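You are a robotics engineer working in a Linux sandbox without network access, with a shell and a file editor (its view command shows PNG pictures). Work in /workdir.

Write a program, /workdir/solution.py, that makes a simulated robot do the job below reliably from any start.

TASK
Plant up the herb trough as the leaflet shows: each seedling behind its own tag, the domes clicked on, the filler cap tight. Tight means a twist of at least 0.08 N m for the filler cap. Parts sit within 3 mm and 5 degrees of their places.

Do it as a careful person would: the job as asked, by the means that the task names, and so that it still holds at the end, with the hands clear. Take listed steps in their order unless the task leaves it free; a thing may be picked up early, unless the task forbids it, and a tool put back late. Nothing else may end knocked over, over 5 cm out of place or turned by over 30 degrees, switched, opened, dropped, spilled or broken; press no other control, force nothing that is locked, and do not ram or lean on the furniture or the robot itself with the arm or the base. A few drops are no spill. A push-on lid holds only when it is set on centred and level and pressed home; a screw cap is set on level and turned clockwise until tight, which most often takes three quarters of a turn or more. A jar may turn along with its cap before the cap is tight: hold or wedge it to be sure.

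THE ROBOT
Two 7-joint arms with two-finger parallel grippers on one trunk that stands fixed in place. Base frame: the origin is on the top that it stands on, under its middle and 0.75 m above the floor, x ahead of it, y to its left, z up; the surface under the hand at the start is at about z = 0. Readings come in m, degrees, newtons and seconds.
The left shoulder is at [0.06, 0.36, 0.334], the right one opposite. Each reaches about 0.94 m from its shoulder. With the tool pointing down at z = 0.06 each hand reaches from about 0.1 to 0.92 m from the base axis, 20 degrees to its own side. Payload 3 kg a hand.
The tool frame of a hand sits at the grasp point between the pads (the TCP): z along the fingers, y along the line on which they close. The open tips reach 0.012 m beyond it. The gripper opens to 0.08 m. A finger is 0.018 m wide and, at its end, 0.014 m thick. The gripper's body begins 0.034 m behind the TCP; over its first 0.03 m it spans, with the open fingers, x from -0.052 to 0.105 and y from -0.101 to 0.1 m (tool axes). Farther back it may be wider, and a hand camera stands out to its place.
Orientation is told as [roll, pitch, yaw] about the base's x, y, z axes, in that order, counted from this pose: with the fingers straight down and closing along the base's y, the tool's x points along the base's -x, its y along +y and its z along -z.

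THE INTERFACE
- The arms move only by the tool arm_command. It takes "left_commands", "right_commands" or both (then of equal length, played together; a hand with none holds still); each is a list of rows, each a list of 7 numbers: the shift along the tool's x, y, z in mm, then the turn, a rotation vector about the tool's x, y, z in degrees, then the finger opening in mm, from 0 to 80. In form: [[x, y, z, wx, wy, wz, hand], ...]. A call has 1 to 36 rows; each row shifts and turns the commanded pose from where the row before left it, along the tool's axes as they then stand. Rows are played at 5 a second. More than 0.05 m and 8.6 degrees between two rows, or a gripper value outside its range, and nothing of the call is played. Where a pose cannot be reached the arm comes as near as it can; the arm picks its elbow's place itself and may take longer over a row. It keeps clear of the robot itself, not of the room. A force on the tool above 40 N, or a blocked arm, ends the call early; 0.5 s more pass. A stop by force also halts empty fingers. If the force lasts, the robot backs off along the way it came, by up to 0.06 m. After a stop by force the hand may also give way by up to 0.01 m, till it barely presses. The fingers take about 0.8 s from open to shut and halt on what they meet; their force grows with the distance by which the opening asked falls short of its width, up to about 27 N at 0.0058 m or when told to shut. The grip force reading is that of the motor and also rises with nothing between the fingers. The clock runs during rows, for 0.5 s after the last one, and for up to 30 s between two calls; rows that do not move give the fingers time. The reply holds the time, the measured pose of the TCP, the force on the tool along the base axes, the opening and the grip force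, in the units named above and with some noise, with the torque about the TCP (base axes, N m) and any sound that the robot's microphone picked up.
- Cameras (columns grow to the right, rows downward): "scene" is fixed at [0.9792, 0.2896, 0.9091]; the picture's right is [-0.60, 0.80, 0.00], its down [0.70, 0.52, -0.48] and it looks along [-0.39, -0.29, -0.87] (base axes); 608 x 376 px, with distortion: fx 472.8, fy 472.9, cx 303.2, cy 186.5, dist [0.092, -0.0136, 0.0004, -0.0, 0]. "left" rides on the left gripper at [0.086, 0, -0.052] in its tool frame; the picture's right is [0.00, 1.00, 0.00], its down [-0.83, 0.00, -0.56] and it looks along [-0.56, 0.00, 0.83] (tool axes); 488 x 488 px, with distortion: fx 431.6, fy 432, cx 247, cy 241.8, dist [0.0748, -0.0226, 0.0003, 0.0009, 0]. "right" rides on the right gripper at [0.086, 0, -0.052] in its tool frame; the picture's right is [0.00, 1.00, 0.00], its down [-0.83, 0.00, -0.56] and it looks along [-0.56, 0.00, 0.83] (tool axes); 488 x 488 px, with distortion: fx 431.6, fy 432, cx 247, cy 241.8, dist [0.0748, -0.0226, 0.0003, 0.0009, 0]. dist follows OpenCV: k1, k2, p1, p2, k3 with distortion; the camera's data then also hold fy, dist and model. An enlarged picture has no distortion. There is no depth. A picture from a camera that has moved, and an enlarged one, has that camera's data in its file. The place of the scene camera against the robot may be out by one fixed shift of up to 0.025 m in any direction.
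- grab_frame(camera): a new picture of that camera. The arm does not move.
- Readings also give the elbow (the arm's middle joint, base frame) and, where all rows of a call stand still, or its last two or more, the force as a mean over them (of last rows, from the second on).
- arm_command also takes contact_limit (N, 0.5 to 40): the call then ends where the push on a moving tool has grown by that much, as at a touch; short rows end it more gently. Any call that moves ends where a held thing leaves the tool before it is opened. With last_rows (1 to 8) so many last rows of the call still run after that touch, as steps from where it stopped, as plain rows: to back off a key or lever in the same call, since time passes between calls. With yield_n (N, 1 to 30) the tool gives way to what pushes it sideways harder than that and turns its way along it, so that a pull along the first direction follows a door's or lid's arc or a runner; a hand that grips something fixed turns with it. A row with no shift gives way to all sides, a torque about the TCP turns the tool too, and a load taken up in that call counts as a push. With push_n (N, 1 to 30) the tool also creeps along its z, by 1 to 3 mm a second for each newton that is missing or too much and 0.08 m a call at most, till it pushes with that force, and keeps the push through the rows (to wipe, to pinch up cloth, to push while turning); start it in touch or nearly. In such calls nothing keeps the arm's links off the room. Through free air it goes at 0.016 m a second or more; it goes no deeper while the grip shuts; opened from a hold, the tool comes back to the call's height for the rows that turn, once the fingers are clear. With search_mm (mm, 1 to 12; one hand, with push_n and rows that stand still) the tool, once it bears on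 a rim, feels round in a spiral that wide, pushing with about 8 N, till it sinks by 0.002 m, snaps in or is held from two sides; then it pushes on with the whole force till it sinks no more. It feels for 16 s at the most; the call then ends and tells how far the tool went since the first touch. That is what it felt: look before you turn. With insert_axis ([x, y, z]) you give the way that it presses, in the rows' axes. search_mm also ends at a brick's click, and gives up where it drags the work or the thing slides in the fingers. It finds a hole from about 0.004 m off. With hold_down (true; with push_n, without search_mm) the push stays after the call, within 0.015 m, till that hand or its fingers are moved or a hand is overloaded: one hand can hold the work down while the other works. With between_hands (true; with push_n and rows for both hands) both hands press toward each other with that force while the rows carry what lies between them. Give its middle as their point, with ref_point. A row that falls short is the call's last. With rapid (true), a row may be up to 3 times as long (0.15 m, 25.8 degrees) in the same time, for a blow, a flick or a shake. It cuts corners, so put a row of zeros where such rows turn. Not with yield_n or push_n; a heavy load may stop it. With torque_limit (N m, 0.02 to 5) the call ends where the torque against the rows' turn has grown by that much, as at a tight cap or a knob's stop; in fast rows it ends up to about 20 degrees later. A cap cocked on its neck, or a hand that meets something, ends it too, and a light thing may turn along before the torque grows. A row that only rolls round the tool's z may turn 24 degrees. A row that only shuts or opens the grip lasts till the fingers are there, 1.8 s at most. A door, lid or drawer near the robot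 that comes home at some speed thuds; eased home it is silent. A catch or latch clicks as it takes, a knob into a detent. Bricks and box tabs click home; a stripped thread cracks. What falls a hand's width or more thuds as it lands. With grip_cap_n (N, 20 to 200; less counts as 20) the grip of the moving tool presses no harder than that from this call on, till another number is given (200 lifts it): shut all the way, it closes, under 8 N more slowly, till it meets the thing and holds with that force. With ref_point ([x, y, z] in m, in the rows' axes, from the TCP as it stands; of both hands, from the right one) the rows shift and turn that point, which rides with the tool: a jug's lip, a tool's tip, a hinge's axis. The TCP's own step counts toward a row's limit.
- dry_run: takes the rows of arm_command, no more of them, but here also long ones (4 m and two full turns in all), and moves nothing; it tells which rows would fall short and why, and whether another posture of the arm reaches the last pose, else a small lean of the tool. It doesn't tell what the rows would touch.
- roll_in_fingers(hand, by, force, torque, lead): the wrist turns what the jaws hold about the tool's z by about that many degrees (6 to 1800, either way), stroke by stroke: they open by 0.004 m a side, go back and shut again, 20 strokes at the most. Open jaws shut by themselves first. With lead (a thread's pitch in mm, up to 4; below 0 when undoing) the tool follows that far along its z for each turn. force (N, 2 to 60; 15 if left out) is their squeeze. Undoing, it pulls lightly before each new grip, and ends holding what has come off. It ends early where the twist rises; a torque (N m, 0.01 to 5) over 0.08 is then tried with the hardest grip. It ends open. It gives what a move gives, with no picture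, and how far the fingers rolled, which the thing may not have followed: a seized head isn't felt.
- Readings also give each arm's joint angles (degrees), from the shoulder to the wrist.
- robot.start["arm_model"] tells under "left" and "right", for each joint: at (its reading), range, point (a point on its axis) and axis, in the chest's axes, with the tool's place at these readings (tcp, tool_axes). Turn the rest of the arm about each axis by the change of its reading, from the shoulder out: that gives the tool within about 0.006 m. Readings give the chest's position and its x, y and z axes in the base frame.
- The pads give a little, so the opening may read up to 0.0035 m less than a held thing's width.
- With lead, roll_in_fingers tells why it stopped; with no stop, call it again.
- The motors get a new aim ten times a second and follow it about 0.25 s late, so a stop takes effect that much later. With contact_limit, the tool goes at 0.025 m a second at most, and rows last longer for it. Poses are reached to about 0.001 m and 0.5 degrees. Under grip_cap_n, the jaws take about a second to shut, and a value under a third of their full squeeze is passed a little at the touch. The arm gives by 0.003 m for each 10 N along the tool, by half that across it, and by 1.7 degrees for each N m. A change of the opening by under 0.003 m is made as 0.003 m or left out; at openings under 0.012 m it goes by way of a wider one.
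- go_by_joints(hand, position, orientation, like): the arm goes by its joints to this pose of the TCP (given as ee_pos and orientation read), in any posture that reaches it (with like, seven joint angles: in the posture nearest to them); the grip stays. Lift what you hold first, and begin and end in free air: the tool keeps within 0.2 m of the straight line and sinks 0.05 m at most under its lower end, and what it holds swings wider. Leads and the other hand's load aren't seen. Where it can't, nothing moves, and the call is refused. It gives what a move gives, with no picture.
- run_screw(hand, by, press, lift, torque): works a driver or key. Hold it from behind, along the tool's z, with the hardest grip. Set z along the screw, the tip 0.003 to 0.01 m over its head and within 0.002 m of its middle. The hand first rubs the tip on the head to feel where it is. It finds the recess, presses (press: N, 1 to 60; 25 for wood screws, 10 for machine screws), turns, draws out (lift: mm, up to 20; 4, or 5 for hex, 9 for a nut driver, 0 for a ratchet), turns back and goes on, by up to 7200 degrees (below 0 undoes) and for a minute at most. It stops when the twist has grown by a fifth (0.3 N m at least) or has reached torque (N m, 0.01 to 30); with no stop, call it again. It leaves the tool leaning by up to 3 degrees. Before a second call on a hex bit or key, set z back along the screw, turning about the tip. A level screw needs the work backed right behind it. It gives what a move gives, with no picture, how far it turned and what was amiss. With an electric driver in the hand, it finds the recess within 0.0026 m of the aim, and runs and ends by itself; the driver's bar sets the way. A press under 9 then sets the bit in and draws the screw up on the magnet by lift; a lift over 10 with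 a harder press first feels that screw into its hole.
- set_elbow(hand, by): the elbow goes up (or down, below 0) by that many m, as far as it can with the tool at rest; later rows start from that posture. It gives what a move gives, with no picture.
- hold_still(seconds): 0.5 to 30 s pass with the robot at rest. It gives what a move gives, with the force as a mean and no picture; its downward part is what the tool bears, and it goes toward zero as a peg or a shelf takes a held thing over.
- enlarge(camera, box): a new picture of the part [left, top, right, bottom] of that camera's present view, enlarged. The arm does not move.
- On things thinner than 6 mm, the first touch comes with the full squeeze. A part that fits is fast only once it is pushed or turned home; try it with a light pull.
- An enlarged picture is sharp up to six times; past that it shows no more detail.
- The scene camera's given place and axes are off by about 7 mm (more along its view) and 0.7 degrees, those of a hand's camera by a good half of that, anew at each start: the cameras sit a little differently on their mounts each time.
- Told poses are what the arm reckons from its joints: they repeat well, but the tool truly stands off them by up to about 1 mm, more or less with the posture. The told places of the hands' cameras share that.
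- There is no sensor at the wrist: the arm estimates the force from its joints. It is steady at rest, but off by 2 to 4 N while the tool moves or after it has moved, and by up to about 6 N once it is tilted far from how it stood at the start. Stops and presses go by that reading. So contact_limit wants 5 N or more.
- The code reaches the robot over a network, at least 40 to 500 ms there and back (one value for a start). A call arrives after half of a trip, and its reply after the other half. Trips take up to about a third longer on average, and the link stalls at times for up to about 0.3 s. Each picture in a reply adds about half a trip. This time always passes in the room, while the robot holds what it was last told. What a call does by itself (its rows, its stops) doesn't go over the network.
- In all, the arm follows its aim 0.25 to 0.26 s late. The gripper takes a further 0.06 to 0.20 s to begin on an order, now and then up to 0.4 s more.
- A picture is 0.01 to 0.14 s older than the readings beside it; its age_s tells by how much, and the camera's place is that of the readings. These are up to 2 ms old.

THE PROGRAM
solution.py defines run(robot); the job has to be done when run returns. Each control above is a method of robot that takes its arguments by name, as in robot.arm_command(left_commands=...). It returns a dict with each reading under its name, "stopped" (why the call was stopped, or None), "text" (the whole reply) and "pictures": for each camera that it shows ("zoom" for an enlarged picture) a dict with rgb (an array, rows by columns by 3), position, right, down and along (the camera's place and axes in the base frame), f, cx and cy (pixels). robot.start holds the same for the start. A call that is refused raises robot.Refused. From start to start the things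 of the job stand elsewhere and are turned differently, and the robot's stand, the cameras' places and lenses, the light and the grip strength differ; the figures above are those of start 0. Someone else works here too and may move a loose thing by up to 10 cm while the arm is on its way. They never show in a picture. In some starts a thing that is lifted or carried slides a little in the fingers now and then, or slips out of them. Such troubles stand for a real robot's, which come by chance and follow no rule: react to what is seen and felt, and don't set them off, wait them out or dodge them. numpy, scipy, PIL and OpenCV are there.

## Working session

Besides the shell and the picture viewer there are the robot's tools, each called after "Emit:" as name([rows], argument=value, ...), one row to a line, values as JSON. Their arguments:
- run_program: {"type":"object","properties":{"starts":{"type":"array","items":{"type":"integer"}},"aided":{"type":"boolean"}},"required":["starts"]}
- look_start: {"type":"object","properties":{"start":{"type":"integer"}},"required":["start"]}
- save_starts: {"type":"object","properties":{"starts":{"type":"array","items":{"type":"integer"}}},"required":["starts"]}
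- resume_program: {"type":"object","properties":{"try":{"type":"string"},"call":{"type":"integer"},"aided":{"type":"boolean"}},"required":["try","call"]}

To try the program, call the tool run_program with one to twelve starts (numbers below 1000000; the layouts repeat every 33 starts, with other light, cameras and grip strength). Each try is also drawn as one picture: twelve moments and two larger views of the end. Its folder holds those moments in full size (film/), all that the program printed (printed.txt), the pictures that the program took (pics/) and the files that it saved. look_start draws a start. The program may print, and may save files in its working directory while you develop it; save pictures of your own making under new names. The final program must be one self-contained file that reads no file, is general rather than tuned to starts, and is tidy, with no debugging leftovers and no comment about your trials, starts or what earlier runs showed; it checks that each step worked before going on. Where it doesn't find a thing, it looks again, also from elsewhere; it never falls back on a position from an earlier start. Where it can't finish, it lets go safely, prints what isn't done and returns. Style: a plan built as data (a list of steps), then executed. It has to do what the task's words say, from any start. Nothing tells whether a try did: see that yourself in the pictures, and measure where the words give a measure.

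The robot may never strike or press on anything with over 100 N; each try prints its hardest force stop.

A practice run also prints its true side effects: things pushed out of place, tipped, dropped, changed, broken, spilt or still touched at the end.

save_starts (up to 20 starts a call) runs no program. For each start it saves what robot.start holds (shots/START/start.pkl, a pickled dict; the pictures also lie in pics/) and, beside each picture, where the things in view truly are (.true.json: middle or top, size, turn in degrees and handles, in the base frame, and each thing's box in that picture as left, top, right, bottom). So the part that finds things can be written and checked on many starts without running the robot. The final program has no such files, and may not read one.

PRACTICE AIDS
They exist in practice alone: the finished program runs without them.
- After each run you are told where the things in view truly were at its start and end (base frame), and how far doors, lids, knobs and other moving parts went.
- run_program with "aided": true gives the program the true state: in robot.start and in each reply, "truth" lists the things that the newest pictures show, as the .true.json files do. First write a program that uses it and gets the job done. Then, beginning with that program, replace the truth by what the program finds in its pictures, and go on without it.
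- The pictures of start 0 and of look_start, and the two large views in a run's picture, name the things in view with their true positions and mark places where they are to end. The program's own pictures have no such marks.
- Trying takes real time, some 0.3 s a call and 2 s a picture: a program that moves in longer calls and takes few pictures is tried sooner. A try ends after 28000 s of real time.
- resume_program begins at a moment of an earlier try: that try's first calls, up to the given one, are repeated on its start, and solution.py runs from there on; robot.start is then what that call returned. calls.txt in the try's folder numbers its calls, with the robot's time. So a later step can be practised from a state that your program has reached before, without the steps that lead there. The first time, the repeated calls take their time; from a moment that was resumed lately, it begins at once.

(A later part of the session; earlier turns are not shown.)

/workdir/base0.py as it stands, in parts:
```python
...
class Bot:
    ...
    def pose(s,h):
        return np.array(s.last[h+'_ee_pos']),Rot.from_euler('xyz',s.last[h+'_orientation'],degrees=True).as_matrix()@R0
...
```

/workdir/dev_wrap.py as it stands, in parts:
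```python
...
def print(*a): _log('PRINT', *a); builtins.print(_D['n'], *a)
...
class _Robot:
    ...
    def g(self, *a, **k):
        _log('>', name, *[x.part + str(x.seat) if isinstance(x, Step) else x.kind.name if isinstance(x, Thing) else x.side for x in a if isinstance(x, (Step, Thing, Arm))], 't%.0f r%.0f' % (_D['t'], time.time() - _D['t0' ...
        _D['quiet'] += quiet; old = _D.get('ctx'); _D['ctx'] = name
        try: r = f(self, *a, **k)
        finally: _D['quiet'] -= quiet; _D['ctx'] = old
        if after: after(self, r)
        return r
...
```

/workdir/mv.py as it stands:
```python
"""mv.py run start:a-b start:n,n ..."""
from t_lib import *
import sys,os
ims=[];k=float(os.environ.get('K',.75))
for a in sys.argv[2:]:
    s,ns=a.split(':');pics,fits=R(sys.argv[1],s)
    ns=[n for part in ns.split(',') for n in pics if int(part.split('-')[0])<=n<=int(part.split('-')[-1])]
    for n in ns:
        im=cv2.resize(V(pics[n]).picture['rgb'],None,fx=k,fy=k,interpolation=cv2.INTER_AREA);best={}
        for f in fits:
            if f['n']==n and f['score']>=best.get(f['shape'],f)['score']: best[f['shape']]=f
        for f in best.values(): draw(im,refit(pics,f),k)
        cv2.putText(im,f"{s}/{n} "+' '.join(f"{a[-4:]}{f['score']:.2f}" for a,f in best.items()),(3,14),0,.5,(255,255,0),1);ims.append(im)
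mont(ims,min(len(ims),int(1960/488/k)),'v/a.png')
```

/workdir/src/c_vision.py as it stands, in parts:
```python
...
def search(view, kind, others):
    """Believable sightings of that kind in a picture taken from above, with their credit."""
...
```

Emit:
run_program(starts=[0,2,4,13,7,10,11,12,14,15,18,19], aided=true)

```text
start 0: the program ran to its end; ended at 776 s after 364 calls; force stops 0; side effects: none; picture: runs/025_start0/film.png
truly, at the start (base frame, m): herb trough middle [0.539, -0.067, 0.031], turned 71.0 degrees; pot deck middle [0.489, -0.516, 0.023], turned -174.0 degrees; wick pot middle [0.653, -0.286, 0.032], turned -9.0 degrees; basil seedling middle [0.562, 0.247, 0.036], turned 86.0 degrees; basil tag middle [0.648, 0.326, 0.025], turned 86.0 degrees; wick pot middle [0.522, -0.346, 0.032], turned 83.0 degrees; chive seedling middle [0.568, 0.332, 0.038], turned 86.0 degrees; chive tag middle [0.636, 0.156, 0.025], turned 86.0 degrees; red kale seedling middle [0.556, 0.162, 0.035], turned 86.0 degrees; red kale tag middle [0.642, 0.241, 0.025], turned 86.0 degrees; filler cap middle [0.53, -0.277, 0.013], turned 83.0 degrees; clear dome middle [0.44, 0.157, 0.034], turned 160.0 degrees; clear dome middle [0.467, 0.254, 0.047], turned 86.0 degrees; clear dome middle [0.474, 0.339, 0.047], turned 86.0 degrees; parts tray middle [0.552, 0.248, 0.012], turned 86.0 degrees; parts tray middle [0.517, -0.382, 0.007], turned 83.0 degrees
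truly, at the end (base frame, m): herb trough middle [0.539, -0.068, 0.031], turned 71.0 degrees; pot deck middle [0.54, -0.067, 0.067], turned 71.0 degrees; wick pot middle [0.503, -0.15, 0.048], turned -16.0 degrees; basil seedling middle [0.503, -0.15, 0.079], turned 16.0 degrees; basil tag middle [0.548, -0.164, 0.07], turned 72.0 degrees; wick pot middle [0.526, -0.083, 0.048], turned 160.0 degrees; chive seedling middle [0.526, -0.082, 0.081], turned 123.0 degrees; chive tag middle [0.57, -0.099, 0.07], turned 71.0 degrees; wick pot middle [0.549, -0.017, 0.048], turned 120.0 degrees; red kale seedling middle [0.548, -0.016, 0.078], turned 111.0 degrees; red kale tag middle [0.593, -0.032, 0.07], turned 71.0 degrees; filler cap middle [0.568, 0.038, 0.069], turned -77.0 degrees; clear dome middle [0.437, 0.151, 0.033], turned -117.0 degrees; clear dome middle [0.503, -0.15, 0.105], turned 66.0 degrees; clear dome middle [0.526, -0.083, 0.105], turned -28.0 degrees; orange walking shorts middle [0.31, 0.623, 0.028], its own corners (two of the hem, then the upper outer ends) [[0.274, 0.648, 0.001], [0.276, 0.554, 0.001], [0.261, 0.542, 0.044], [0.247, 0.669, 0.011]], the middle of its top edge [0.295, 0.541, 0.051], 22% lying open
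345 dome: the dome is out of reach
351 dome: the dome is out of reach
357 dome: the dome is out of reach
363 dome: the dome is out of reach
364 Not done: dome

start 2: the program ran to its end; ended at 798 s after 374 calls; force stops 1, the hardest at 40 N; side effects: none; picture: runs/025_start2/film.png
truly, at the start (base frame, m): herb trough middle [0.494, -0.006, 0.031], turned 97.0 degrees; pot deck middle [0.473, -0.361, 0.024], turned -83.0 degrees; wick pot middle [0.68, -0.277, 0.032], turned -96.0 degrees; basil seedling middle [0.498, 0.3, 0.036], turned 93.0 degrees; basil tag middle [0.574, 0.388, 0.025], turned 93.0 degrees; wick pot middle [0.567, -0.268, 0.032], turned 97.0 degrees; chive seedling middle [0.494, 0.384, 0.038], turned 93.0 degrees; chive tag middle [0.582, 0.218, 0.025], turned 93.0 degrees; wick pot middle [0.372, -0.133, 0.027], turned -108.0 degrees; red kale seedling middle [0.502, 0.215, 0.035], turned 93.0 degrees; red kale tag middle [0.578, 0.303, 0.025], turned 93.0 degrees; filler cap middle [0.558, -0.199, 0.013], turned 97.0 degrees; clear dome middle [0.407, 0.21, 0.047], turned 93.0 degrees; clear dome middle [0.403, 0.295, 0.047], turned 93.0 degrees; clear dome middle [0.4, 0.38, 0.047], turned 93.0 degrees; parts tray middle [0.488, 0.299, 0.012], turned 93.0 degrees
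truly, at the end (base frame, m): herb trough middle [0.494, -0.006, 0.031], turned 97.0 degrees; pot deck middle [0.493, -0.006, 0.067], turned 97.0 degrees; wick pot middle [0.478, 0.043, 0.048], turned -77.0 degrees; basil seedling middle [0.497, -0.096, 0.079], turned 35.0 degrees; basil tag middle [0.542, -0.091, 0.07], turned 97.0 degrees; wick pot middle [0.487, -0.027, 0.048], turned 115.0 degrees; chive seedling middle [0.488, -0.027, 0.081], turned 142.0 degrees; chive tag middle [0.533, -0.021, 0.07], turned 97.0 degrees; wick pot middle [0.497, -0.096, 0.048], turned 153.0 degrees; red kale seedling middle [0.478, 0.042, 0.078], turned 161.0 degrees; red kale tag middle [0.525, 0.048, 0.07], turned 97.0 degrees; filler cap middle [0.472, 0.1, 0.069], turned -73.0 degrees; clear dome middle [0.497, -0.096, 0.105], turned 89.0 degrees; clear dome middle [0.487, -0.027, 0.105], turned 6.0 degrees; clear dome middle [0.478, 0.043, 0.105], turned 13.0 degrees; folded shorts middle [0.435, 0.703, 0.024], turned 98.0 degrees
33 deck: the deck is out of reach
374 All done.

start 4: the program ran to its end; ended at 845 s after 360 calls; force stops 0; side effects: none; picture: runs/025_start4/film.png
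truly, at the start (base frame, m): herb trough middle [0.514, -0.045, 0.031], turned 88.0 degrees; pot deck middle [0.514, -0.406, 0.025], turned 178.0 degrees; wick pot middle [0.667, -0.04, 0.027], turned -71.0 degrees; basil seedling middle [0.531, 0.282, 0.036], turned 88.0 degrees; basil tag middle [0.614, 0.365, 0.025], turned 88.0 degrees; wick pot middle [0.517, -0.3, 0.032], turned 88.0 degrees; chive seedling middle [0.534, 0.367, 0.038], turned 88.0 degrees; chive tag middle [0.609, 0.195, 0.025], turned 88.0 degrees; wick pot middle [0.402, -0.295, 0.032], turned -42.0 degrees; red kale seedling middle [0.529, 0.197, 0.035], turned 88.0 degrees; red kale tag middle [0.611, 0.28, 0.025], turned 88.0 degrees; filler cap middle [0.52, -0.231, 0.013], turned 88.0 degrees; clear dome middle [0.43, 0.18, 0.034], turned -78.0 degrees; clear dome middle [0.436, 0.285, 0.047], turned 88.0 degrees; clear dome middle [0.439, 0.37, 0.047], turned 88.0 degrees; parts tray middle [0.521, 0.283, 0.012], turned 88.0 degrees
truly, at the end (base frame, m): herb trough middle [0.514, -0.045, 0.031], turned 88.0 degrees; pot deck middle [0.514, -0.045, 0.067], turned 88.0 degrees; wick pot middle [0.502, -0.134, 0.048], turned -45.0 degrees; basil seedling middle [0.502, -0.134, 0.079], turned 52.0 degrees; basil tag middle [0.549, -0.136, 0.07], turned 88.0 degrees; wick pot middle [0.504, -0.065, 0.048], turned 104.0 degrees; chive seedling middle [0.504, -0.064, 0.081], turned 135.0 degrees; chive tag middle [0.551, -0.066, 0.07], turned 88.0 degrees; wick pot middle [0.507, 0.006, 0.048], turned 9.0 degrees; red kale seedling middle [0.508, 0.006, 0.078], turned 76.0 degrees; red kale tag middle [0.554, 0.004, 0.07], turned 88.0 degrees; filler cap middle [0.509, 0.063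, 0.069], turned -91.0 degrees; clear dome middle [0.458, 0.186, 0.034], turned 12.0 degrees; clear dome middle [0.502, -0.134, 0.105], turned -32.0 degrees; clear dome middle [0.504, -0.065, 0.105], turned -8.0 degrees; orange walking shorts middle [0.272, 0.651, 0.028], its own corners (two of the hem, then the upper outer ends) [[0.236, 0.676, 0.001], [0.241, 0.581, 0.001], [0.226, 0.569, 0.044], [0.208, 0.696, 0.011]], the middle of its top edge [0.261, 0.569, 0.051], 22% lying open
341 dome: the dome is out of reach
347 dome: the dome is out of reach
353 dome: the dome is out of reach
359 dome: the dome is out of reach
360 Not done: dome

start 13: the program ran to its end; ended at 850 s after 428 calls; force stops 0; side effects: herb kale broken; picture: runs/025_start13/film.png
truly, at the start (base frame, m): herb trough middle [0.551, -0.233, 0.031], turned 99.0 degrees; pot deck middle [0.54, -0.651, 0.025], turned -179.0 degrees; wick pot middle [0.665, -0.444, 0.032], turned 135.0 degrees; basil seedling middle [0.563, 0.082, 0.036], turned 88.0 degrees; basil tag middle [0.647, 0.163, 0.025], turned 88.0 degrees; wick pot middle [0.554, -0.509, 0.032], turned 88.0 degrees; chive seedling middle [0.567, 0.167, 0.038], turned 88.0 degrees; chive tag middle [0.639, -0.006, 0.025], turned 88.0 degrees; wick pot middle [0.438, -0.478, 0.032], turned 129.0 degrees; red kale seedling middle [0.559, -0.003, 0.035], turned 88.0 degrees; red kale tag middle [0.643, 0.078, 0.025], turned 88.0 degrees; filler cap middle [0.556, -0.44, 0.013], turned 88.0 degrees; clear dome middle [0.464, 0.001, 0.047], turned 88.0 degrees; clear dome middle [0.468, 0.086, 0.047], turned 88.0 degrees; clear dome middle [0.472, 0.171, 0.047], turned 88.0 degrees; parts tray middle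 [0.553, 0.082, 0.012], turned 88.0 degrees
truly, at the end (base frame, m): herb trough middle [0.552, -0.234, 0.031], turned 99.0 degrees; pot deck middle [0.553, -0.233, 0.067], turned 99.0 degrees; wick pot middle [0.559, -0.324, 0.048], turned 128.0 degrees; basil seedling middle [0.558, -0.324, 0.079], turned -6.0 degrees; basil tag middle [0.604, -0.316, 0.07], turned 99.0 degrees; wick pot middle [0.537, -0.186, 0.048], turned 123.0 degrees; chive seedling middle [0.548, -0.254, 0.081], turned -25.0 degrees; chive tag middle [0.594, -0.247, 0.07], turned 99.0 degrees; wick pot middle [0.547, -0.254, 0.048], turned 166.0 degrees; red kale seedling middle [0.537, -0.187, 0.078], turned 114.0 degrees; red kale tag middle [0.582, -0.178, 0.07], turned 99.0 degrees; filler cap middle [0.528, -0.128, 0.069], turned 118.0 degrees; clear dome middle [0.559, -0.324, 0.105], turned 34.0 degrees; clear dome middle [0.547, -0.254, 0.105], turned 53.0 degrees; clear dome middle [0.537, -0.186, 0.105], turned 80.0 degrees; orange walking shorts middle [0.291, 0.445, 0.028], its own corners (two of the hem, then the upper outer ends) [[0.254, 0.469, 0.001], [0.259, 0.375, 0.001], [0.245, 0.362, 0.044], [0.227, 0.49, 0.011]], the middle of its top edge [0.279, 0.362, 0.051], 22% lying open
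25 deck: the deck is out of reach
72 filler cap: the hand met something on its way to the filler cap
111 pot: the fingers did not close on the pot
243 red kale seedling: the fingers did not close on the red kale seedling
428 All done.

start 7: the program ran to its end; ended at 922 s after 417 calls; force stops 0; side effects: none; picture: runs/025_start7/film.png
truly, at the start (base frame, m): herb trough middle [0.489, 0.003, 0.031], turned 93.0 degrees; pot deck middle [0.419, -0.398, 0.025], turned 4.0 degrees; wick pot middle [0.645, -0.035, 0.027], turned -175.0 degrees; basil seedling middle [0.527, 0.313, 0.036], turned 88.0 degrees; basil tag middle [0.61, 0.395, 0.025], turned 88.0 degrees; wick pot middle [0.514, -0.276, 0.032], turned 87.0 degrees; chive seedling middle [0.53, 0.398, 0.038], turned 88.0 degrees; chive tag middle [0.605, 0.225, 0.025], turned 88.0 degrees; wick pot middle [0.438, -0.199, 0.032], turned 66.0 degrees; red kale seedling middle [0.538, 0.245, 0.035], turned 142.0 degrees; red kale tag middle [0.607, 0.31, 0.025], turned 88.0 degrees; filler cap middle [0.517, -0.207, 0.013], turned 87.0 degrees; clear dome middle [0.43, 0.23, 0.047], turned 88.0 degrees; clear dome middle [0.432, 0.315, 0.047], turned 88.0 degrees; clear dome middle [0.435, 0.4, 0.047], turned 88.0 degrees; parts tray middle [0.517, 0.313, 0.012], turned 88.0 degrees
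truly, at the end (base frame, m): herb trough middle [0.488, 0.003, 0.031], turned 94.0 degrees; pot deck middle [0.488, 0.003, 0.067], turned 94.0 degrees; wick pot middle [0.486, -0.087, 0.048], turned -158.0 degrees; basil seedling middle [0.485, -0.086, 0.079], turned 39.0 degrees; basil tag middle [0.532, -0.084, 0.07], turned 94.0 degrees; wick pot middle [0.48, -0.017, 0.048], turned 118.0 degrees; chive seedling middle [0.48, -0.017, 0.081], turned 144.0 degrees; chive tag middle [0.527, -0.014, 0.07], turned 95.0 degrees; wick pot middle [0.476, 0.053, 0.048], turned 1.0 degrees; red kale seedling middle [0.476, 0.053, 0.078], turned -148.0 degrees; red kale tag middle [0.523, 0.056, 0.07], turned 94.0 degrees; filler cap middle [0.473, 0.11, 0.069], turned -91.0 degrees; clear dome middle [0.486, -0.087, 0.105], turned 5.0 degrees; clear dome middle [0.48, -0.017, 0.105], turned -4.0 degrees; clear dome middle [0.476, 0.053, 0.105], turned 10.0 degrees; folded shorts middle [0.508, 0.709, 0.024], turned 91.0 degrees
37 deck: stopped in row 14 (right hand): the held thing left the tool; the commanded pose is now the measured one
417 All done.

start 10: the program ran to its end; ended at 730 s after 365 calls; force stops 1, the hardest at 42 N; side effects: none; picture: runs/025_start10/film.png
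truly, at the start (base frame, m): herb trough middle [0.556, -0.093, 0.031], turned 87.0 degrees; pot deck middle [0.623, -0.528, 0.024], turned 171.0 degrees; wick pot middle [0.722, -0.229, 0.027], turned -58.0 degrees; basil seedling middle [0.56, 0.242, 0.036], turned 105.0 degrees; basil tag middle [0.616, 0.344, 0.025], turned 105.0 degrees; wick pot middle [0.564, -0.375, 0.032], turned 102.0 degrees; chive seedling middle [0.54, 0.305, 0.038], turned -130.0 degrees; chive tag middle [0.659, 0.18, 0.025], turned 105.0 degrees; wick pot middle [0.452, -0.408, 0.032], turned 161.0 degrees; red kale seedling middle [0.594, 0.146, 0.035], turned -3.0 degrees; red kale tag middle [0.637, 0.262, 0.025], turned 105.0 degrees; filler cap middle [0.549, -0.307, 0.013], turned 102.0 degrees; clear dome middle [0.489, 0.135, 0.047], turned 105.0 degrees; clear dome middle [0.468, 0.218, 0.047], turned 105.0 degrees; clear dome middle [0.446, 0.3, 0.047], turned 105.0 degrees; parts tray middle [0.55, 0.239, 0.012], turned 105.0 degrees
truly, at the end (base frame, m): herb trough middle [0.555, -0.094, 0.031], turned 88.0 degrees; pot deck middle [0.556, -0.095, 0.067], turned 88.0 degrees; wick pot middle [0.543, -0.185, 0.048], turned -44.0 degrees; basil seedling middle [0.543, -0.185, 0.079], turned -54.0 degrees; basil tag middle [0.59, -0.187, 0.07], turned 88.0 degrees; wick pot middle [0.546, -0.115, 0.048], turned 110.0 degrees; chive seedling middle [0.547, -0.115, 0.081], turned -45.0 degrees; chive tag middle [0.593, -0.117, 0.07], turned 88.0 degrees; wick pot middle [0.55, -0.046, 0.048], turned -140.0 degrees; red kale seedling middle [0.551, -0.046, 0.078], turned 59.0 degrees; red kale tag middle [0.596, -0.048, 0.07], turned 88.0 degrees; filler cap middle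 [0.553, 0.013, 0.069], turned -76.0 degrees; clear dome middle [0.543, -0.185, 0.105], turned 104.0 degrees; clear dome middle [0.546, -0.115, 0.105], turned 100.0 degrees; clear dome middle [0.55, -0.046, 0.105], turned -3.0 degrees; orange walking shorts middle [0.261, 0.567, 0.028], its own corners (two of the hem, then the upper outer ends) [[0.223, 0.589, 0.001], [0.234, 0.495, 0.001], [0.22, 0.482, 0.044], [0.194, 0.607, 0.011]], the middle of its top edge [0.254, 0.483, 0.051], 22% lying open
365 All done.

start 11: the program ran to its end; ended at 994 s after 431 calls; force stops 0; side effects: none; picture: runs/025_start11/film.png
truly, at the start (base frame, m): herb trough middle [0.514, -0.075, 0.031], turned 81.0 degrees; pot deck middle [0.516, -0.453, 0.025], turned 169.0 degrees; wick pot middle [0.663, -0.336, 0.032], turned -56.0 degrees; basil seedling middle [0.595, 0.239, 0.036], turned 74.0 degrees; basil tag middle [0.695, 0.298, 0.025], turned 74.0 degrees; wick pot middle [0.535, -0.348, 0.032], turned 79.0 degrees; chive seedling middle [0.618, 0.32, 0.038], turned 74.0 degrees; chive tag middle [0.649, 0.135, 0.025], turned 74.0 degrees; wick pot middle [0.653, -0.086, 0.027], turned 12.0 degrees; red kale seedling middle [0.572, 0.157, 0.035], turned 74.0 degrees; red kale tag middle [0.672, 0.217, 0.025], turned 74.0 degrees; filler cap middle [0.548, -0.281, 0.013], turned 79.0 degrees; clear dome middle [0.473, 0.165, 0.034], turned -80.0 degrees; clear dome middle [0.504, 0.265, 0.047], turned 74.0 degrees; clear dome middle [0.527, 0.346, 0.047], turned 74.0 degrees; parts tray middle [0.529, -0.384, 0.007], turned 79.0 degrees
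truly, at the end (base frame, m): herb trough middle [0.514, -0.076, 0.031], turned 81.0 degrees; pot deck middle [0.514, -0.077, 0.067], turned 81.0 degrees; wick pot middle [0.513, -0.026, 0.048], turned 7.0 degrees; basil seedling middle [0.492, -0.165, 0.079], turned 41.0 degrees; basil tag middle [0.538, -0.172, 0.07], turned 81.0 degrees; wick pot middle [0.502, -0.095, 0.048], turned 102.0 degrees; chive seedling middle [0.502, -0.094, 0.081], turned 145.0 degrees; chive tag middle [0.548, -0.103, 0.07], turned 81.0 degrees; wick pot middle [0.491, -0.164, 0.048], turned 43.0 degrees; red kale seedling middle [0.514, -0.026, 0.078], turned 32.0 degrees; red kale tag middle [0.559, -0.033, 0.07], turned 80.0 degrees; filler cap middle [0.523, 0.031, 0.069], turned -121.0 degrees; clear dome middle [0.513, -0.026, 0.105], turned -9.0 degrees; clear dome middle [0.491, -0.164, 0.105], turned 27.0 degrees; clear dome middle [0.502, -0.095, 0.105], turned 37.0 degrees; orange walking shorts middle [0.353, 0.628, 0.028], its own corners (two of the hem, then the upper outer ends) [[0.318, 0.656, 0.001], [0.315, 0.561, 0.001], [0.3, 0.55, 0.044], [0.292, 0.678, 0.011]], the middle of its top edge [0.334, 0.547, 0.051], 22% lying open
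207 red kale seedling: the hand met something on its way to the red kale seedling
222 red kale seedling: the hand met something on its way to the red kale seedling
235 red kale seedling: the hand met something on its way to the red kale seedling
348 dome: the dome did not go down into its seat
431 All done.

start 12: the program ran to its end; ended at 220 s after 78 calls; force stops 0; side effects: none; picture: runs/025_start12/film.png
truly, at the start (base frame, m): herb trough middle [0.503, -0.052, 0.031], turned 80.0 degrees; pot deck middle [0.407, -0.454, 0.025], turned -179.0 degrees; wick pot middle [0.581, -0.338, 0.032], turned 84.0 degrees; basil seedling middle [0.536, 0.293, 0.036], turned 83.0 degrees; basil tag middle [0.626, 0.367, 0.025], turned 83.0 degrees; wick pot middle [0.492, -0.329, 0.032], turned 84.0 degrees; chive seedling middle [0.562, 0.373, 0.038], turned 173.0 degrees; chive tag middle [0.605, 0.199, 0.025], turned 83.0 degrees; wick pot middle [0.641, -0.13, 0.027], turned 162.0 degrees; red kale seedling middle [0.526, 0.208, 0.035], turned 83.0 degrees; red kale tag middle [0.615, 0.283, 0.025], turned 83.0 degrees; filler cap middle [0.499, -0.26, 0.013], turned 84.0 degrees; clear dome middle [0.431, 0.22, 0.047], turned 83.0 degrees; clear dome middle [0.442, 0.304, 0.047], turned 83.0 degrees; clear dome middle [0.452, 0.389, 0.047], turned 83.0 degrees; parts tray middle [0.526, 0.294, 0.012], turned 83.0 degrees
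truly, at the end (base frame, m): herb trough middle [0.503, -0.052, 0.031], turned 80.0 degrees; pot deck middle [0.503, -0.052, 0.067], turned 79.0 degrees; wick pot middle [0.581, -0.338, 0.032], turned 84.0 degrees; basil seedling middle [0.536, 0.293, 0.036], turned 83.0 degrees; basil tag middle [0.626, 0.367, 0.025], turned 83.0 degrees; wick pot middle [0.453, -0.266, 0.032], turned 84.0 degrees; chive seedling middle [0.562, 0.373, 0.038], turned 173.0 degrees; chive tag middle [0.605, 0.199, 0.025], turned 83.0 degrees; wick pot middle [0.641, -0.13, 0.027], turned 162.0 degrees; red kale seedling middle [0.526, 0.208, 0.035], turned 83.0 degrees; red kale tag middle [0.615, 0.283, 0.025], turned 83.0 degrees; filler cap middle [0.499, -0.26, 0.013], turned 84.0 degrees; clear dome middle [0.431, 0.22, 0.047], turned 83.0 degrees; clear dome middle [0.442, 0.304, 0.047], turned 83.0 degrees; clear dome middle [0.452, 0.389, 0.047], turned 83.0 degrees; orange walking shorts middle [0.303, 0.646, 0.028], its own corners (two of the hem, then the upper outer ends) [[0.268, 0.673, 0.001], [0.267, 0.578, 0.001], [0.252, 0.567, 0.044], [0.242, 0.695, 0.011]], the middle of its top edge [0.286, 0.564, 0.051], 22% lying open
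64 filler cap: the hand met something on its way to the filler cap
69 filler cap: the filler cap is out of reach
73 filler cap: the filler cap is out of reach
77 filler cap: the filler cap is out of reach
78 Not done: filler cap, pot, pot, pot, basil seedling, chive seedling, red kale seedling, basil tag, chive tag, red kale tag, dome, dome, dome

start 14: the program ran to its end; ended at 1237 s after 548 calls; force stops 0; side effects: none; picture: runs/025_start14/film.png
truly, at the start (base frame, m): herb trough middle [0.508, -0.121, 0.031], turned 86.0 degrees; pot deck middle [0.516, -0.547, 0.025], turned -23.0 degrees; wick pot middle [0.649, -0.244, 0.027], turned 12.0 degrees; basil seedling middle [0.572, 0.188, 0.036], turned 89.0 degrees; basil tag middle [0.654, 0.271, 0.025], turned 89.0 degrees; wick pot middle [0.492, -0.404, 0.032], turned 83.0 degrees; chive seedling middle [0.574, 0.273, 0.038], turned 89.0 degrees; chive tag middle [0.65, 0.101, 0.025], turned 89.0 degrees; wick pot middle [0.403, -0.393, 0.032], turned 83.0 degrees; red kale seedling middle [0.57, 0.103, 0.035], turned 89.0 degrees; red kale tag middle [0.652, 0.186, 0.025], turned 89.0 degrees; filler cap middle [0.5, -0.335, 0.013], turned 83.0 degrees; clear dome middle [0.475, 0.105, 0.047], turned 89.0 degrees; clear dome middle [0.477, 0.19, 0.047], turned 89.0 degrees; clear dome middle [0.47, 0.295, 0.034], turned 46.0 degrees; parts tray middle [0.562, 0.188, 0.012], turned 89.0 degrees
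truly, at the end (base frame, m): herb trough middle [0.508, -0.122, 0.031], turned 86.0 degrees; pot deck middle [0.507, -0.122, 0.067], turned 86.0 degrees; wick pot middle [0.494, -0.211, 0.048], turned 26.0 degrees; basil seedling middle [0.493, -0.212, 0.079], turned -87.0 degrees; basil tag middle [0.54, -0.214, 0.07], turned 87.0 degrees; wick pot middle [0.497, -0.141, 0.048], turned 139.0 degrees; chive seedling middle [0.496, -0.141, 0.081], turned 16.0 degrees; chive tag middle [0.544, -0.144, 0.07], turned 85.0 degrees; wick pot middle [0.502, -0.072, 0.048], turned 131.0 degrees; red kale seedling middle [0.503, -0.072, 0.078], turned 18.0 degrees; red kale tag middle [0.549, -0.074, 0.07], turned 87.0 degrees; filler cap middle [0.506, -0.013, 0.069], turned -76.0 degrees; clear dome middle [0.494, -0.211, 0.105], turned 69.0 degrees; clear dome middle [0.497, -0.141, 0.105], turned 97.0 degrees; clear dome middle [0.465, 0.3, 0.033], turned 136.0 degrees; orange walking shorts middle [0.306, 0.566, 0.028], its own corners (two of the hem, then the upper outer ends) [[0.272, 0.592, 0.001], [0.271, 0.498, 0.001], [0.256, 0.486, 0.044], [0.245, 0.614, 0.011]], the middle of its top edge [0.29, 0.484, 0.051], 22% lying open
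146 pot: stopped in row 3 (right hand): the held thing left the tool; the commanded pose is now the measured one
395 dome: the hand met something on its way to the dome
451 dome: the trough is not to be seen
499 dome: the trough is not to be seen
547 dome: the trough is not to be seen
548 Not done: dome

start 15: the program ran to its end; ended at 871 s after 406 calls; force stops 0; side effects: none; picture: runs/025_start15/film.png
truly, at the start (base frame, m): herb trough middle [0.544, -0.108, 0.031], turned 92.0 degrees; pot deck middle [0.523, -0.491, 0.025], turned 175.0 degrees; wick pot middle [0.677, -0.159, 0.027], turned -22.0 degrees; basil seedling middle [0.563, 0.217, 0.036], turned 103.0 degrees; basil tag middle [0.623, 0.317, 0.025], turned 103.0 degrees; wick pot middle [0.533, -0.385, 0.032], turned 85.0 degrees; chive seedling middle [0.553, 0.321, 0.038], turned 151.0 degrees; chive tag middle [0.66, 0.151, 0.025], turned 103.0 degrees; wick pot middle [0.443, -0.377, 0.032], turned 85.0 degrees; red kale seedling middle [0.582, 0.134, 0.035], turned 103.0 degrees; red kale tag middle [0.641, 0.234, 0.025], turned 103.0 degrees; filler cap middle [0.539, -0.317, 0.013], turned 85.0 degrees; clear dome middle [0.489, 0.113, 0.047], turned 103.0 degrees; clear dome middle [0.471, 0.196, 0.047], turned 103.0 degrees; clear dome middle [0.45, 0.28, 0.034], turned -108.0 degrees; parts tray middle [0.554, 0.215, 0.012], turned 103.0 degrees
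truly, at the end (base frame, m): herb trough middle [0.543, -0.108, 0.031], turned 92.0 degrees; pot deck middle [0.544, -0.109, 0.067], turned 92.0 degrees; wick pot middle [0.539, -0.2, 0.048], turned 15.0 degrees; basil seedling middle [0.538, -0.2, 0.079], turned -66.0 degrees; basil tag middle [0.585, -0.198, 0.07], turned 92.0 degrees; wick pot middle [0.537, -0.13, 0.048], turned 113.0 degrees; chive seedling middle [0.536, -0.13, 0.081], turned 95.0 degrees; chive tag middle [0.583, -0.128, 0.07], turned 92.0 degrees; wick pot middle [0.534, -0.059, 0.048], turned 107.0 degrees; red kale seedling middle [0.534, -0.059, 0.078], turned 179.0 degrees; red kale tag middle [0.58, -0.058, 0.07], turned 92.0 degrees; filler cap middle [0.533, -0.002, 0.069], turned -81.0 degrees; clear dome middle [0.539, -0.2, 0.105], turned 78.0 degrees; clear dome middle [0.537, -0.13, 0.105], turned 121.0 degrees; clear dome middle [0.534, -0.059, 0.105], turned 108.0 degrees; orange walking shorts middle [0.271, 0.568, 0.028], its own corners (two of the hem, then the upper outer ends) [[0.234, 0.591, 0.001], [0.242, 0.497, 0.001], [0.228, 0.484, 0.044], [0.206, 0.611, 0.011]], the middle of its top edge [0.262, 0.485, 0.051], 22% lying open
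136 pot: the fingers did not close on the pot
406 All done.

start 18: the program ran to its end; ended at 826 s after 341 calls; force stops 0; side effects: none; picture: runs/025_start18/film.png
truly, at the start (base frame, m): herb trough middle [0.518, -0.046, 0.031], turned 85.0 degrees; pot deck middle [0.49, -0.428, 0.025], turned 173.0 degrees; wick pot middle [0.64, -0.077, 0.027], turned -20.0 degrees; basil seedling middle [0.563, 0.25, 0.036], turned 81.0 degrees; basil tag middle [0.655, 0.322, 0.025], turned 81.0 degrees; wick pot middle [0.502, -0.322, 0.032], turned 83.0 degrees; chive seedling middle [0.576, 0.334, 0.038], turned 81.0 degrees; chive tag middle [0.629, 0.154, 0.025], turned 81.0 degrees; wick pot middle [0.294, -0.393, 0.027], turned -83.0 degrees; red kale seedling middle [0.55, 0.166, 0.035], turned 81.0 degrees; red kale tag middle [0.642, 0.238, 0.025], turned 81.0 degrees; filler cap middle [0.51, -0.254, 0.013], turned 83.0 degrees; clear dome middle [0.435, 0.189, 0.034], turned 124.0 degrees; clear dome middle [0.469, 0.264, 0.047], turned 81.0 degrees; clear dome middle [0.483, 0.348, 0.047], turned 81.0 degrees; parts tray middle [0.553, 0.251, 0.012], turned 81.0 degrees
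truly, at the end (base frame, m): herb trough middle [0.518, -0.046, 0.031], turned 85.0 degrees; pot deck middle [0.518, -0.047, 0.067], turned 85.0 degrees; wick pot middle [0.502, -0.135, 0.048], turned 22.0 degrees; basil seedling middle [0.502, -0.135, 0.079], turned 25.0 degrees; basil tag middle [0.655, 0.322, 0.025], turned 81.0 degrees; wick pot middle [0.508, -0.066, 0.048], turned 110.0 degrees; chive seedling middle [0.555, 0.204, 0.038], turned 89.0 degrees; chive tag middle [0.629, 0.154, 0.025], turned 81.0 degrees; wick pot middle [0.515, 0.004, 0.048], turned -154.0 degrees; red kale seedling middle [0.55, 0.166, 0.035], turned 81.0 degrees; red kale tag middle [0.642, 0.238, 0.025], turned 81.0 degrees; filler cap middle [0.52, 0.062, 0.069], turned -76.0 degrees; clear dome middle [0.459, 0.205, 0.034], turned 35.0 degrees; clear dome middle [0.469, 0.264, 0.047], turned 81.0 degrees; clear dome middle [0.483, 0.348, 0.047], turned 81.0 degrees; orange walking shorts middle [0.327, 0.646, 0.028], its own corners (two of the hem, then the upper outer ends) [[0.292, 0.673, 0.001], [0.29, 0.579, 0.001], [0.274, 0.567, 0.044], [0.266, 0.695, 0.011]], the middle of its top edge [0.308, 0.564, 0.051], 22% lying open
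187 chive seedling: stopped in row 14 (left hand): the held thing left the tool; the commanded pose is now the measured one
244 chive seedling: the trough is not to be seen
292 chive seedling: the trough is not to be seen
340 chive seedling: the trough is not to be seen
341 Not done: chive seedling, red kale seedling, basil tag, chive tag, red kale tag, dome, dome, dome

start 19: the program ran to its end; ended at 903 s after 409 calls; force stops 0; side effects: none; picture: runs/025_start19/film.png
truly, at the start (base frame, m): herb trough middle [0.522, -0.03, 0.031], turned 85.0 degrees; pot deck middle [0.458, -0.463, 0.024], turned 151.0 degrees; wick pot middle [0.618, -0.264, 0.032], turned -73.0 degrees; basil seedling middle [0.537, 0.271, 0.036], turned 88.0 degrees; basil tag middle [0.621, 0.353, 0.025], turned 88.0 degrees; wick pot middle [0.529, -0.306, 0.032], turned 90.0 degrees; chive seedling middle [0.553, 0.358, 0.038], turned -74.0 degrees; chive tag middle [0.614, 0.183, 0.025], turned 88.0 degrees; wick pot middle [0.452, -0.229, 0.032], turned 89.0 degrees; red kale seedling middle [0.553, 0.17, 0.035], turned -131.0 degrees; red kale tag middle [0.617, 0.268, 0.025], turned 88.0 degrees; filler cap middle [0.529, -0.237, 0.013], turned 90.0 degrees; clear dome middle [0.434, 0.188, 0.034], turned 135.0 degrees; clear dome middle [0.442, 0.275, 0.047], turned 88.0 degrees; clear dome middle [0.446, 0.36, 0.047], turned 88.0 degrees; parts tray middle [0.527, 0.272, 0.012], turned 88.0 degrees
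truly, at the end (base frame, m): herb trough middle [0.521, -0.03, 0.031], turned 85.0 degrees; pot deck middle [0.521, -0.031, 0.067], turned 85.0 degrees; wick pot middle [0.512, -0.051, 0.048], turned -80.0 degrees; basil seedling middle [0.504, -0.12, 0.079], turned 35.0 degrees; basil tag middle [0.552, -0.125, 0.07], turned 85.0 degrees; wick pot middle [0.517, 0.019, 0.048], turned 102.0 degrees; chive seedling middle [0.513, -0.05, 0.081], turned -13.0 degrees; chive tag middle [0.558, -0.054, 0.07], turned 85.0 degrees; wick pot middle [0.505, -0.12, 0.048], turned 111.0 degrees; red kale seedling middle [0.517, 0.018, 0.078], turned -80.0 degrees; red kale tag middle [0.563, 0.015, 0.07], turned 85.0 degrees; filler cap middle [0.522, 0.077, 0.069], turned -133.0 degrees; clear dome middle [0.517, 0.019, 0.105], turned -110.0 degrees; clear dome middle [0.505, -0.12, 0.105], turned -17.0 degrees; clear dome middle [0.512, -0.051, 0.105], turned -16.0 degrees; orange walking shorts middle [0.265, 0.644, 0.028], its own corners (two of the hem, then the upper outer ends) [[0.229, 0.668, 0.001], [0.235, 0.573, 0.001], [0.221, 0.561, 0.044], [0.201, 0.688, 0.011]], the middle of its top edge [0.255, 0.561, 0.051], 22% lying open
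158 basil seedling: the basil seedling has slipped out of the fingers
409 All done.
```

```bash
cd /workdir && cat > l3.py <<'E'
"""l3.py run start:a-b ... compact log"""
import re,sys
for a in sys.argv[2:]:
    s,r=a.split(':');lo,hi=map(int,r.split('-'));n=0;out=[];best={}
    for l in open(f'runs/{int(sys.argv[1]):03d}_start{s}/log.txt'):
        m=re.match(r'    (\d+) |  (?:fit|held) (\d+)',l)
        if m: n=int(m[1] or m[2])
        if not lo<=n<=hi or l.startswith(('  held','> take','> sight','> choose','> fit_p')) or 'every row' in l: continue
        l=re.sub(r' +',' ',l.strip()).replace('[ ','[').replace(' ]',']')
        l=re.sub(r'stopped in row (\d+) \(\w+ hand\): the force on the tool changed by as much as was asked',r'TOUCH\1',l)
        l=re.sub(r'; the commanded pose.*|stops so far: \d+| g[\d.]+| ty-?\d+| n\d+| t\d+ r\d+|\(.*, .*\)','',l).replace("{'contact_limit': ",'{').replace('arm_ ','').replace('. ',' ').replace('.]',']')
        if l.startswith('fit'):
            m=re.match(r'fit (\d+ \D+) ([\d.]+)',l);k=m[1]
            if k in best:
                if float(m[2])>=best[k][0]: out[best[k][1]]=l;best[k][0]=float(m[2])
                continue
            best[k]=[float(m[2]),len(out)]
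        out.append(l)
    print('==',a);print('\n'.join(x[:170] for x in out))
E
python l3.py 25 13:101-116 13:232-248 15:126-141
```

```text
== 13:101-116
101 r 16 [664.1 -443 240.9] [0.1 24.1 -8] F [-1.1 -1.7 -2.3] w45.4
> pick right pot
105 r 16 [665 -443.8 114.8] [-0.1 -0.1 30.5] F [-0.3 1.6 0] w66.4
fit 106 pot 0.90 1.00 [665 -443.3 3.7] y31.5 l[0 0.1] d [-0.2 0.7 -1.3] ERR [0 0.7 -1.8] tt0
107 r 8 {8} [665.2 -443.8 83.3] [-0.1 -0.1 30.5] F [-0.6 0.1 -0.8] w66.4
fit 108 pot 0.78 1.00 [665.5 -443.4 3.9] y32.7 l[-0.1 -0.2] d [0.1 -0 -0] ERR [0.3 0.7 -1.6] tt0
109 r 6 {8} [665.1 -444.3 59.5] [-0.1 -0.1 30.5] F [-1 0.9 -1] w66.4
110 r 3 [665.1 -444.3 59.6] [-0.1 -0.1 30.5] F [-1.2 1.4 -0.7] w51.2
111 r 3 [665 -444.3 59.5] [-0.1 -0.1 30.5] F [-1.2 1.2 -0.9] w66.2
PRINT pot: the fingers did not close on the pot
> recover pot
112 r 3 [665.3 -444.2 110] [-0.2 -0.1 30.5] F [-1.3 0.1 -1] w66.2
113 r 14 [594.1 -221.8 293.5] [0.2 34.5 14.5] F [1 -2 -0.8] w66.2
115 r 12 [665.8 -443 240.8] [0.1 24.1 -7.5] F [-0.1 -0.5 -1.1] w66.2
== 13:232-248
232 r 13 [560.2 -2.3 240.5] [0.4 24.2 35.7] F [-1.5 1.3 -0.7] w41.3
> pick right red kale seedling
236 r 28 [557.8 -3.1 101.3] [-0.2 0.4 134.5] F [-0.3 0.5 -0.6] w50.3
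fit 237 basil seedling 1.00 1.00 [558.3 -3.1 4.3] y136.9 l[0.4 0.4] d [-0 0 0] ERR [-0.5 -0.3 0.8] tt0
238 r 9 {8} [559.7 -4 69.2] [-0.1 -0.1 133.9] F [-0.5 0.1 0.2] w50.3
fit 239 basil seedling 1.00 1.00 [558.4 -3 4] y129.7 l[0.4 0.4] d [-0 0 0] ERR [-0.3 -0.3 0.5] tt0
240 r 7 {8} [558 -2.1 44.8] [-0.1 -0.1 134] F [-0.9 0.5 0] w50.3
241 r 3 [558 -2.1 45] [0.3 -0.1 133.9] F [0.4 0.1 0] w24.5 stopped in row 2 (right hand): the held thing left the tool
242 r 3 [558.1 -2.1 45.1] [0.3 -0.1 133.9] F [0.7 0.5 -0.1] w24.6
243 r 3 [558.1 -2.1 45] [0.3 -0.1 133.9] F [0.6 0.6 0] w50.3
PRINT red kale seedling: the fingers did not close on the red kale seedling
> recover red kale seedling
244 r 3 [557.5 -2.3 95.2] [0.3 -0.1 133.9] F [-0.8 0.6 -0.8] w50.3
245 r 34 [592.4 -223.5 293.1] [0.1 34.5 14.7] F [0.6 -1.4 -1.4] w50.3
247 r 12 [557.3 -1.8 238.6] [0 24.2 35.4] F [0.7 0.4 -2.2] w50.3
== 15:126-141
126 r 23 [485.2 -376.2 237.1] [0.1 34.4 -1.9] F [0.1 1 -3.1] w56.4
> pick right pot
130 r 11 [443.4 -377.2 114.1] [-0.1 -0.1 3.8] F [1.1 0 -0.5] w66.3
fit 131 pot 0.93 1.00 [443.5 -377.1 4.4] y2.6 l[-0.2 0.1] d [0 -0 -0] ERR [0.5 -0 -1.1] tt0
132 r 8 {8} [444.3 -378.2 84.7] [-0.1 -0.1 3.8] F [-1.3 0.8 0.2] w66.3
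fit 133 pot 0.88 1.00 [443.6 -376.9 4.4] y7.3 l[-0.1 -0] d [0 -0 -0] ERR [0.6 0.2 -1.1] tt0
134 r 7 {8} [443.8 -377 59.4] [-0.1 -0.1 3.8] F [-1.7 -0.4 -2] w66.3
135 r 3 [443.8 -377.1 59.5] [-0.1 -0.1 3.7] F [-1.8 -0.3 -2] w51.5
136 r 3 [443.8 -377.1 59.5] [-0.1 -0.1 3.7] F [-1.7 -0.3 -2.2] w66.3
PRINT pot: the fingers did not close on the pot
> recover pot
137 r 3 [443.5 -377.2 109.4] [-0.1 -0.2 3.7] F [-2 1 -2.5] w66.3
138 r 16 [580.2 -89.5 294.3] [0.3 34.3 27.6] F [0.2 -0.5 -2.3] w66.3
140 r 14 [485 -377.9 236.2] [0 34.3 -2.8] F [0.9 -1 -2.4] w66.3
```

```bash
cd /workdir && python - <<'E'
import re,glob
for f in sorted(glob.glob('runs/02[25]_*/log.txt')+glob.glob('runs/018_*/log.txt')):
    on=0;o=[]
    for l in open(f):
        if l.startswith('> pick') : on='seedling' in l;pw=50;nm=l.split()[2][0]+l.split()[3][0];c=0
        m=re.search(r'^    (\d+) arm_.* w([\d.]+) g([\d.]+)',l)
        if m and on and float(m[2])<36 and c<3:
            o.append(('| '+nm+' ' if c==0 else '')+f"{m[2]}/{m[3]}"+('!' if 'left the' in l else ''));c+=1
    print(f[5:-8],' '.join(o))
E
python mv.py 25 13:239,246,248
```

```text
018_start1 | lb 24.8/12.0! 29.9/0.0 29.9/1.3
018_start3 | lb 29.5/2.0! 29.5/2.2 29.5/2.6
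018_start5 | rb 29.7/2.7! 29.7/1.7 29.7/1.8
018_start6 | lb 29.6/1.4! 29.6/1.8 29.6/1.8
022_start0 
022_start13 
022_start2 
022_start21 | rb 29.7/1.6 29.7/1.9 29.7/1.6 | lc 29.9/1.8 29.9/1.1 29.9/1.8 | rr 29.7/0.2! 29.7/0.1 29.5/0.8
022_start22 | rb 29.7/2.4 29.7/2.0 29.7/2.5 | lc 29.7/2.3! 29.7/1.9 29.7/2.3 | rr 30.1/1.9! 30.1/2.5 30.1/1.8
022_start4 | lb 29.2/2.3! 29.2/3.0 29.2/2.8 | lc 29.9/1.5 29.9/2.0 29.9/2.1 | lr 28.5/2.7! 28.5/3.0 28.5/3.0
022_start8 | lb 29.4/1.6! 29.4/2.0 29.4/2.1 | lc 29.9/1.6 29.9/1.4 29.9/1.6 | lr 29.7/2.1 29.7/1.4! 29.7/1.8
022_start9 | lb 28.2/3.5! 28.2/3.9 28.2/4.0 | lc 29.9/2.0 29.9/1.5 29.9/1.8 | lr 29.9/0.0! 29.9/1.7 29.6/1.0
025_start0 | rb 29.8/1.6 29.8/1.4 29.8/1.4 | lc 29.8/0.4! 29.8/1.2 29.8/0.9 | lr 28.8/2.1! 28.8/2.1 28.8/2.5
025_start10 | rb 29.6/2.1 29.6/2.5! 29.6/2.0 | lc 29.4/2.2! 29.4/1.7 29.4/2.4 | lr 29.8/2.3 29.8/2.1 29.8/1.7
025_start11 | rb 29.2/2.3! 29.2/3.3 29.2/3.0 | lc 28.9/3.2! 28.5/4.0 28.5/3.4 | lr 29.2/2.2! 29.2/3.1 29.2/3.0
025_start12 
025_start13 | rb 28.6/3.9! 28.6/3.7 28.6/3.8 | rc 29.3/2.9! 29.3/2.5 29.3/2.9 | rr 24.5/15.3! 24.6/15.9 | rr 29.5/0.0! 29.3/0.1 29.5/1.0
025_start14 | rb 29.2/2.8! 29.2/2.6 29.2/3.1 | lc 28.6/3.3! 28.6/4.0 28.6/3.1 | rr 30.0/2.2 30.0/2.2 30.0/2.1
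025_start15 | rb 29.9/2.3! 29.9/1.5 29.9/2.1 | lc 29.6/1.7 29.6/1.7 29.6/1.7 | lr 26.0/20.4! 29.6/0.5 29.6/0.9
025_start18 | rb 29.4/2.6! 29.4/2.1 29.4/2.0 | lc 29.8/2.3 29.8/2.0 29.8/2.1
025_start19 | lb 29.4/0.4 29.8/0.0! 29.5/0.1 | rb 29.8/0.7! 29.8/1.0 29.8/0.9 | lc 30.1/2.1 30.0/1.5 30.0/1.4 | lr 29.8/1.3 29.8/1.5 29.8/1.7
025_start2 | lb 28.3/2.8! 28.3/2.9 28.3/3.0 | lc 29.8/1.7 29.8/1.6 29.8/2.0 | lr 28.6/3.1! 28.3/3.1 28.3/3.1
025_start4 | lb 29.4/2.5! 29.4/2.2 29.4/2.0 | lc 29.9/2.2 29.9/1.8 29.9/2.6 | lr 28.5/3.3! 28.5/3.1 28.5/3.3
025_start7 | lb 29.1/1.9! 29.1/2.0 29.1/2.2 | lc 29.4/1.7! 29.6/1.5 29.4/2.0 | lr 29.9/1.4 29.9/1.2 29.9/1.9
```

View /workdir/v/a.png

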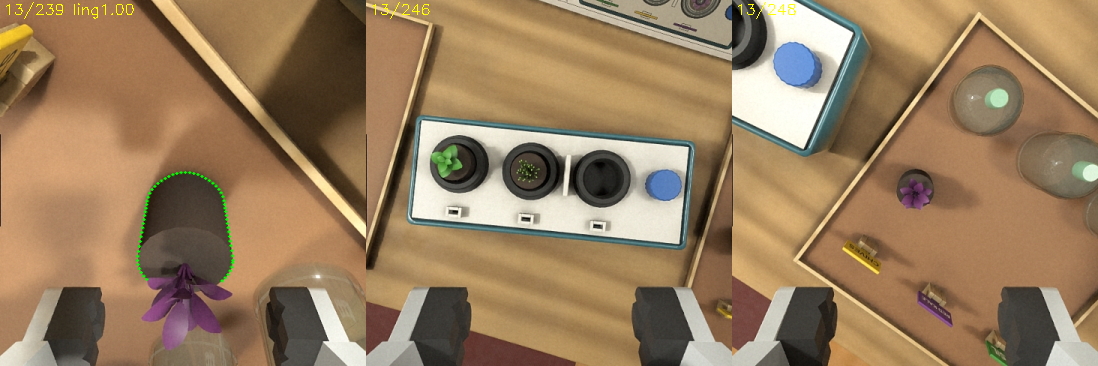

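```bash
cd /workdir
cat > x_grip.py <<'E'
def run(robot):
    def go(ops, **k):
        r = robot.arm_command(right_commands=[[0]*6+[o] for o in ops], **k)
        return f"{r['right_grip_width']*1000:.1f}/{r['right_grip_force']:.1f}"+('!'+r['stopped'].split()[3] if r['stopped'] else '')
    for name,pre,ops in VAR:
        out=[]
        for _ in range(8):
            go([44])
            for p in pre: go([p])
            out.append(go(ops))
        print(name,' '.join(out))
    go([50])
VAR=[('50>31.5',[50],[31.5]*3),('34>31',[34],[31]*3),('50>30.5',[50],[30.5]*3),('33>30',[33],[30]*3),('ramp',[],[42,39,36,33,30,30,30]),('fine',[],[40-.5*i for i in range(21)]+[30,30]),('36>30',[36],[30]*3),('50>29.5',[50],[29.5]*3)]
E
cp x_grip.py solution.py; python l3.py 25 19:147-166
```

```text
== 19:147-166
> pick left basil seedling
150 l 16 [538.5 270.2 101.6] [0 0.1 -38.8] F [-0.2 -3 -0.3] w50.0
fit 151 basil seedling 1.00 1.00 [537.6 270.8 6.1] y-40.0 l[-0 0] d [-0 0 0] ERR [0.6 -0.2 1.6] tt0
152 l 8 {8} [538.1 269.9 70.8] [0 0.1 -38.8] F [0 -2.2 1.1] w50.0
fit 153 basil seedling 0.89 1.00 [537.9 270.7 6] y-43.3 l[0 0.1] d [-0 -0 -0] ERR [0.9 -0.3 1.5] tt0
154 l 6 {8} [537.5 270.3 47.3] [0 0.1 -38.8] F [-1.3 -1.8 0.3] w50.0
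155 l 3 [537.4 270.3 47] [0 0.1 -38.8] F [-1.4 -1.8 0.5] w29.4
156 l 6 {30} [537.6 270.2 47.8] [0 0.1 -38.7] F [-0.1 -2.8 0.2] w29.8 stopped in row 1 (left hand): the held thing left the tool
157 l 4 [537.4 271.4 91.9] [0.1 -0.1 -38.8] F [-0.6 -0.9 0] w29.5
fit 158 pinched 0.31 0.70 [547 264.9 58.6] y-38.9 l[-10 -12.7] d [1.2 -0.1 3.3] ERR [5.1 -2.7 52.8] tt0
PRINT basil seedling: the basil seedling has slipped out of the fingers
> recover basil seedling
159 l 3 [537.2 270.9 142.1] [0.1 -0.1 -38.8] F [-0.3 -3.9 -2.6] w29.5
160 l 17 [400.6 557.6 360.7] [0.2 0.3 0.1] F [1.6 -2.8 -0.8] w29.5
161 r 24 [553.5 -6.9 293.2] [-0.3 34 35.4] F [-0.2 0.9 1.5] w55.8
scene basil seedling None
missing ['basil seedling']
163 r 9 [537.3 -120.8 409.8] [0.1 34.6 26.7] F [0.4 1 1.5] w55.8
165 r 12 [430.8 -325.6 409] [-0.1 34.5 5.1] F [1.8 2.4 1.5] w55.8
```

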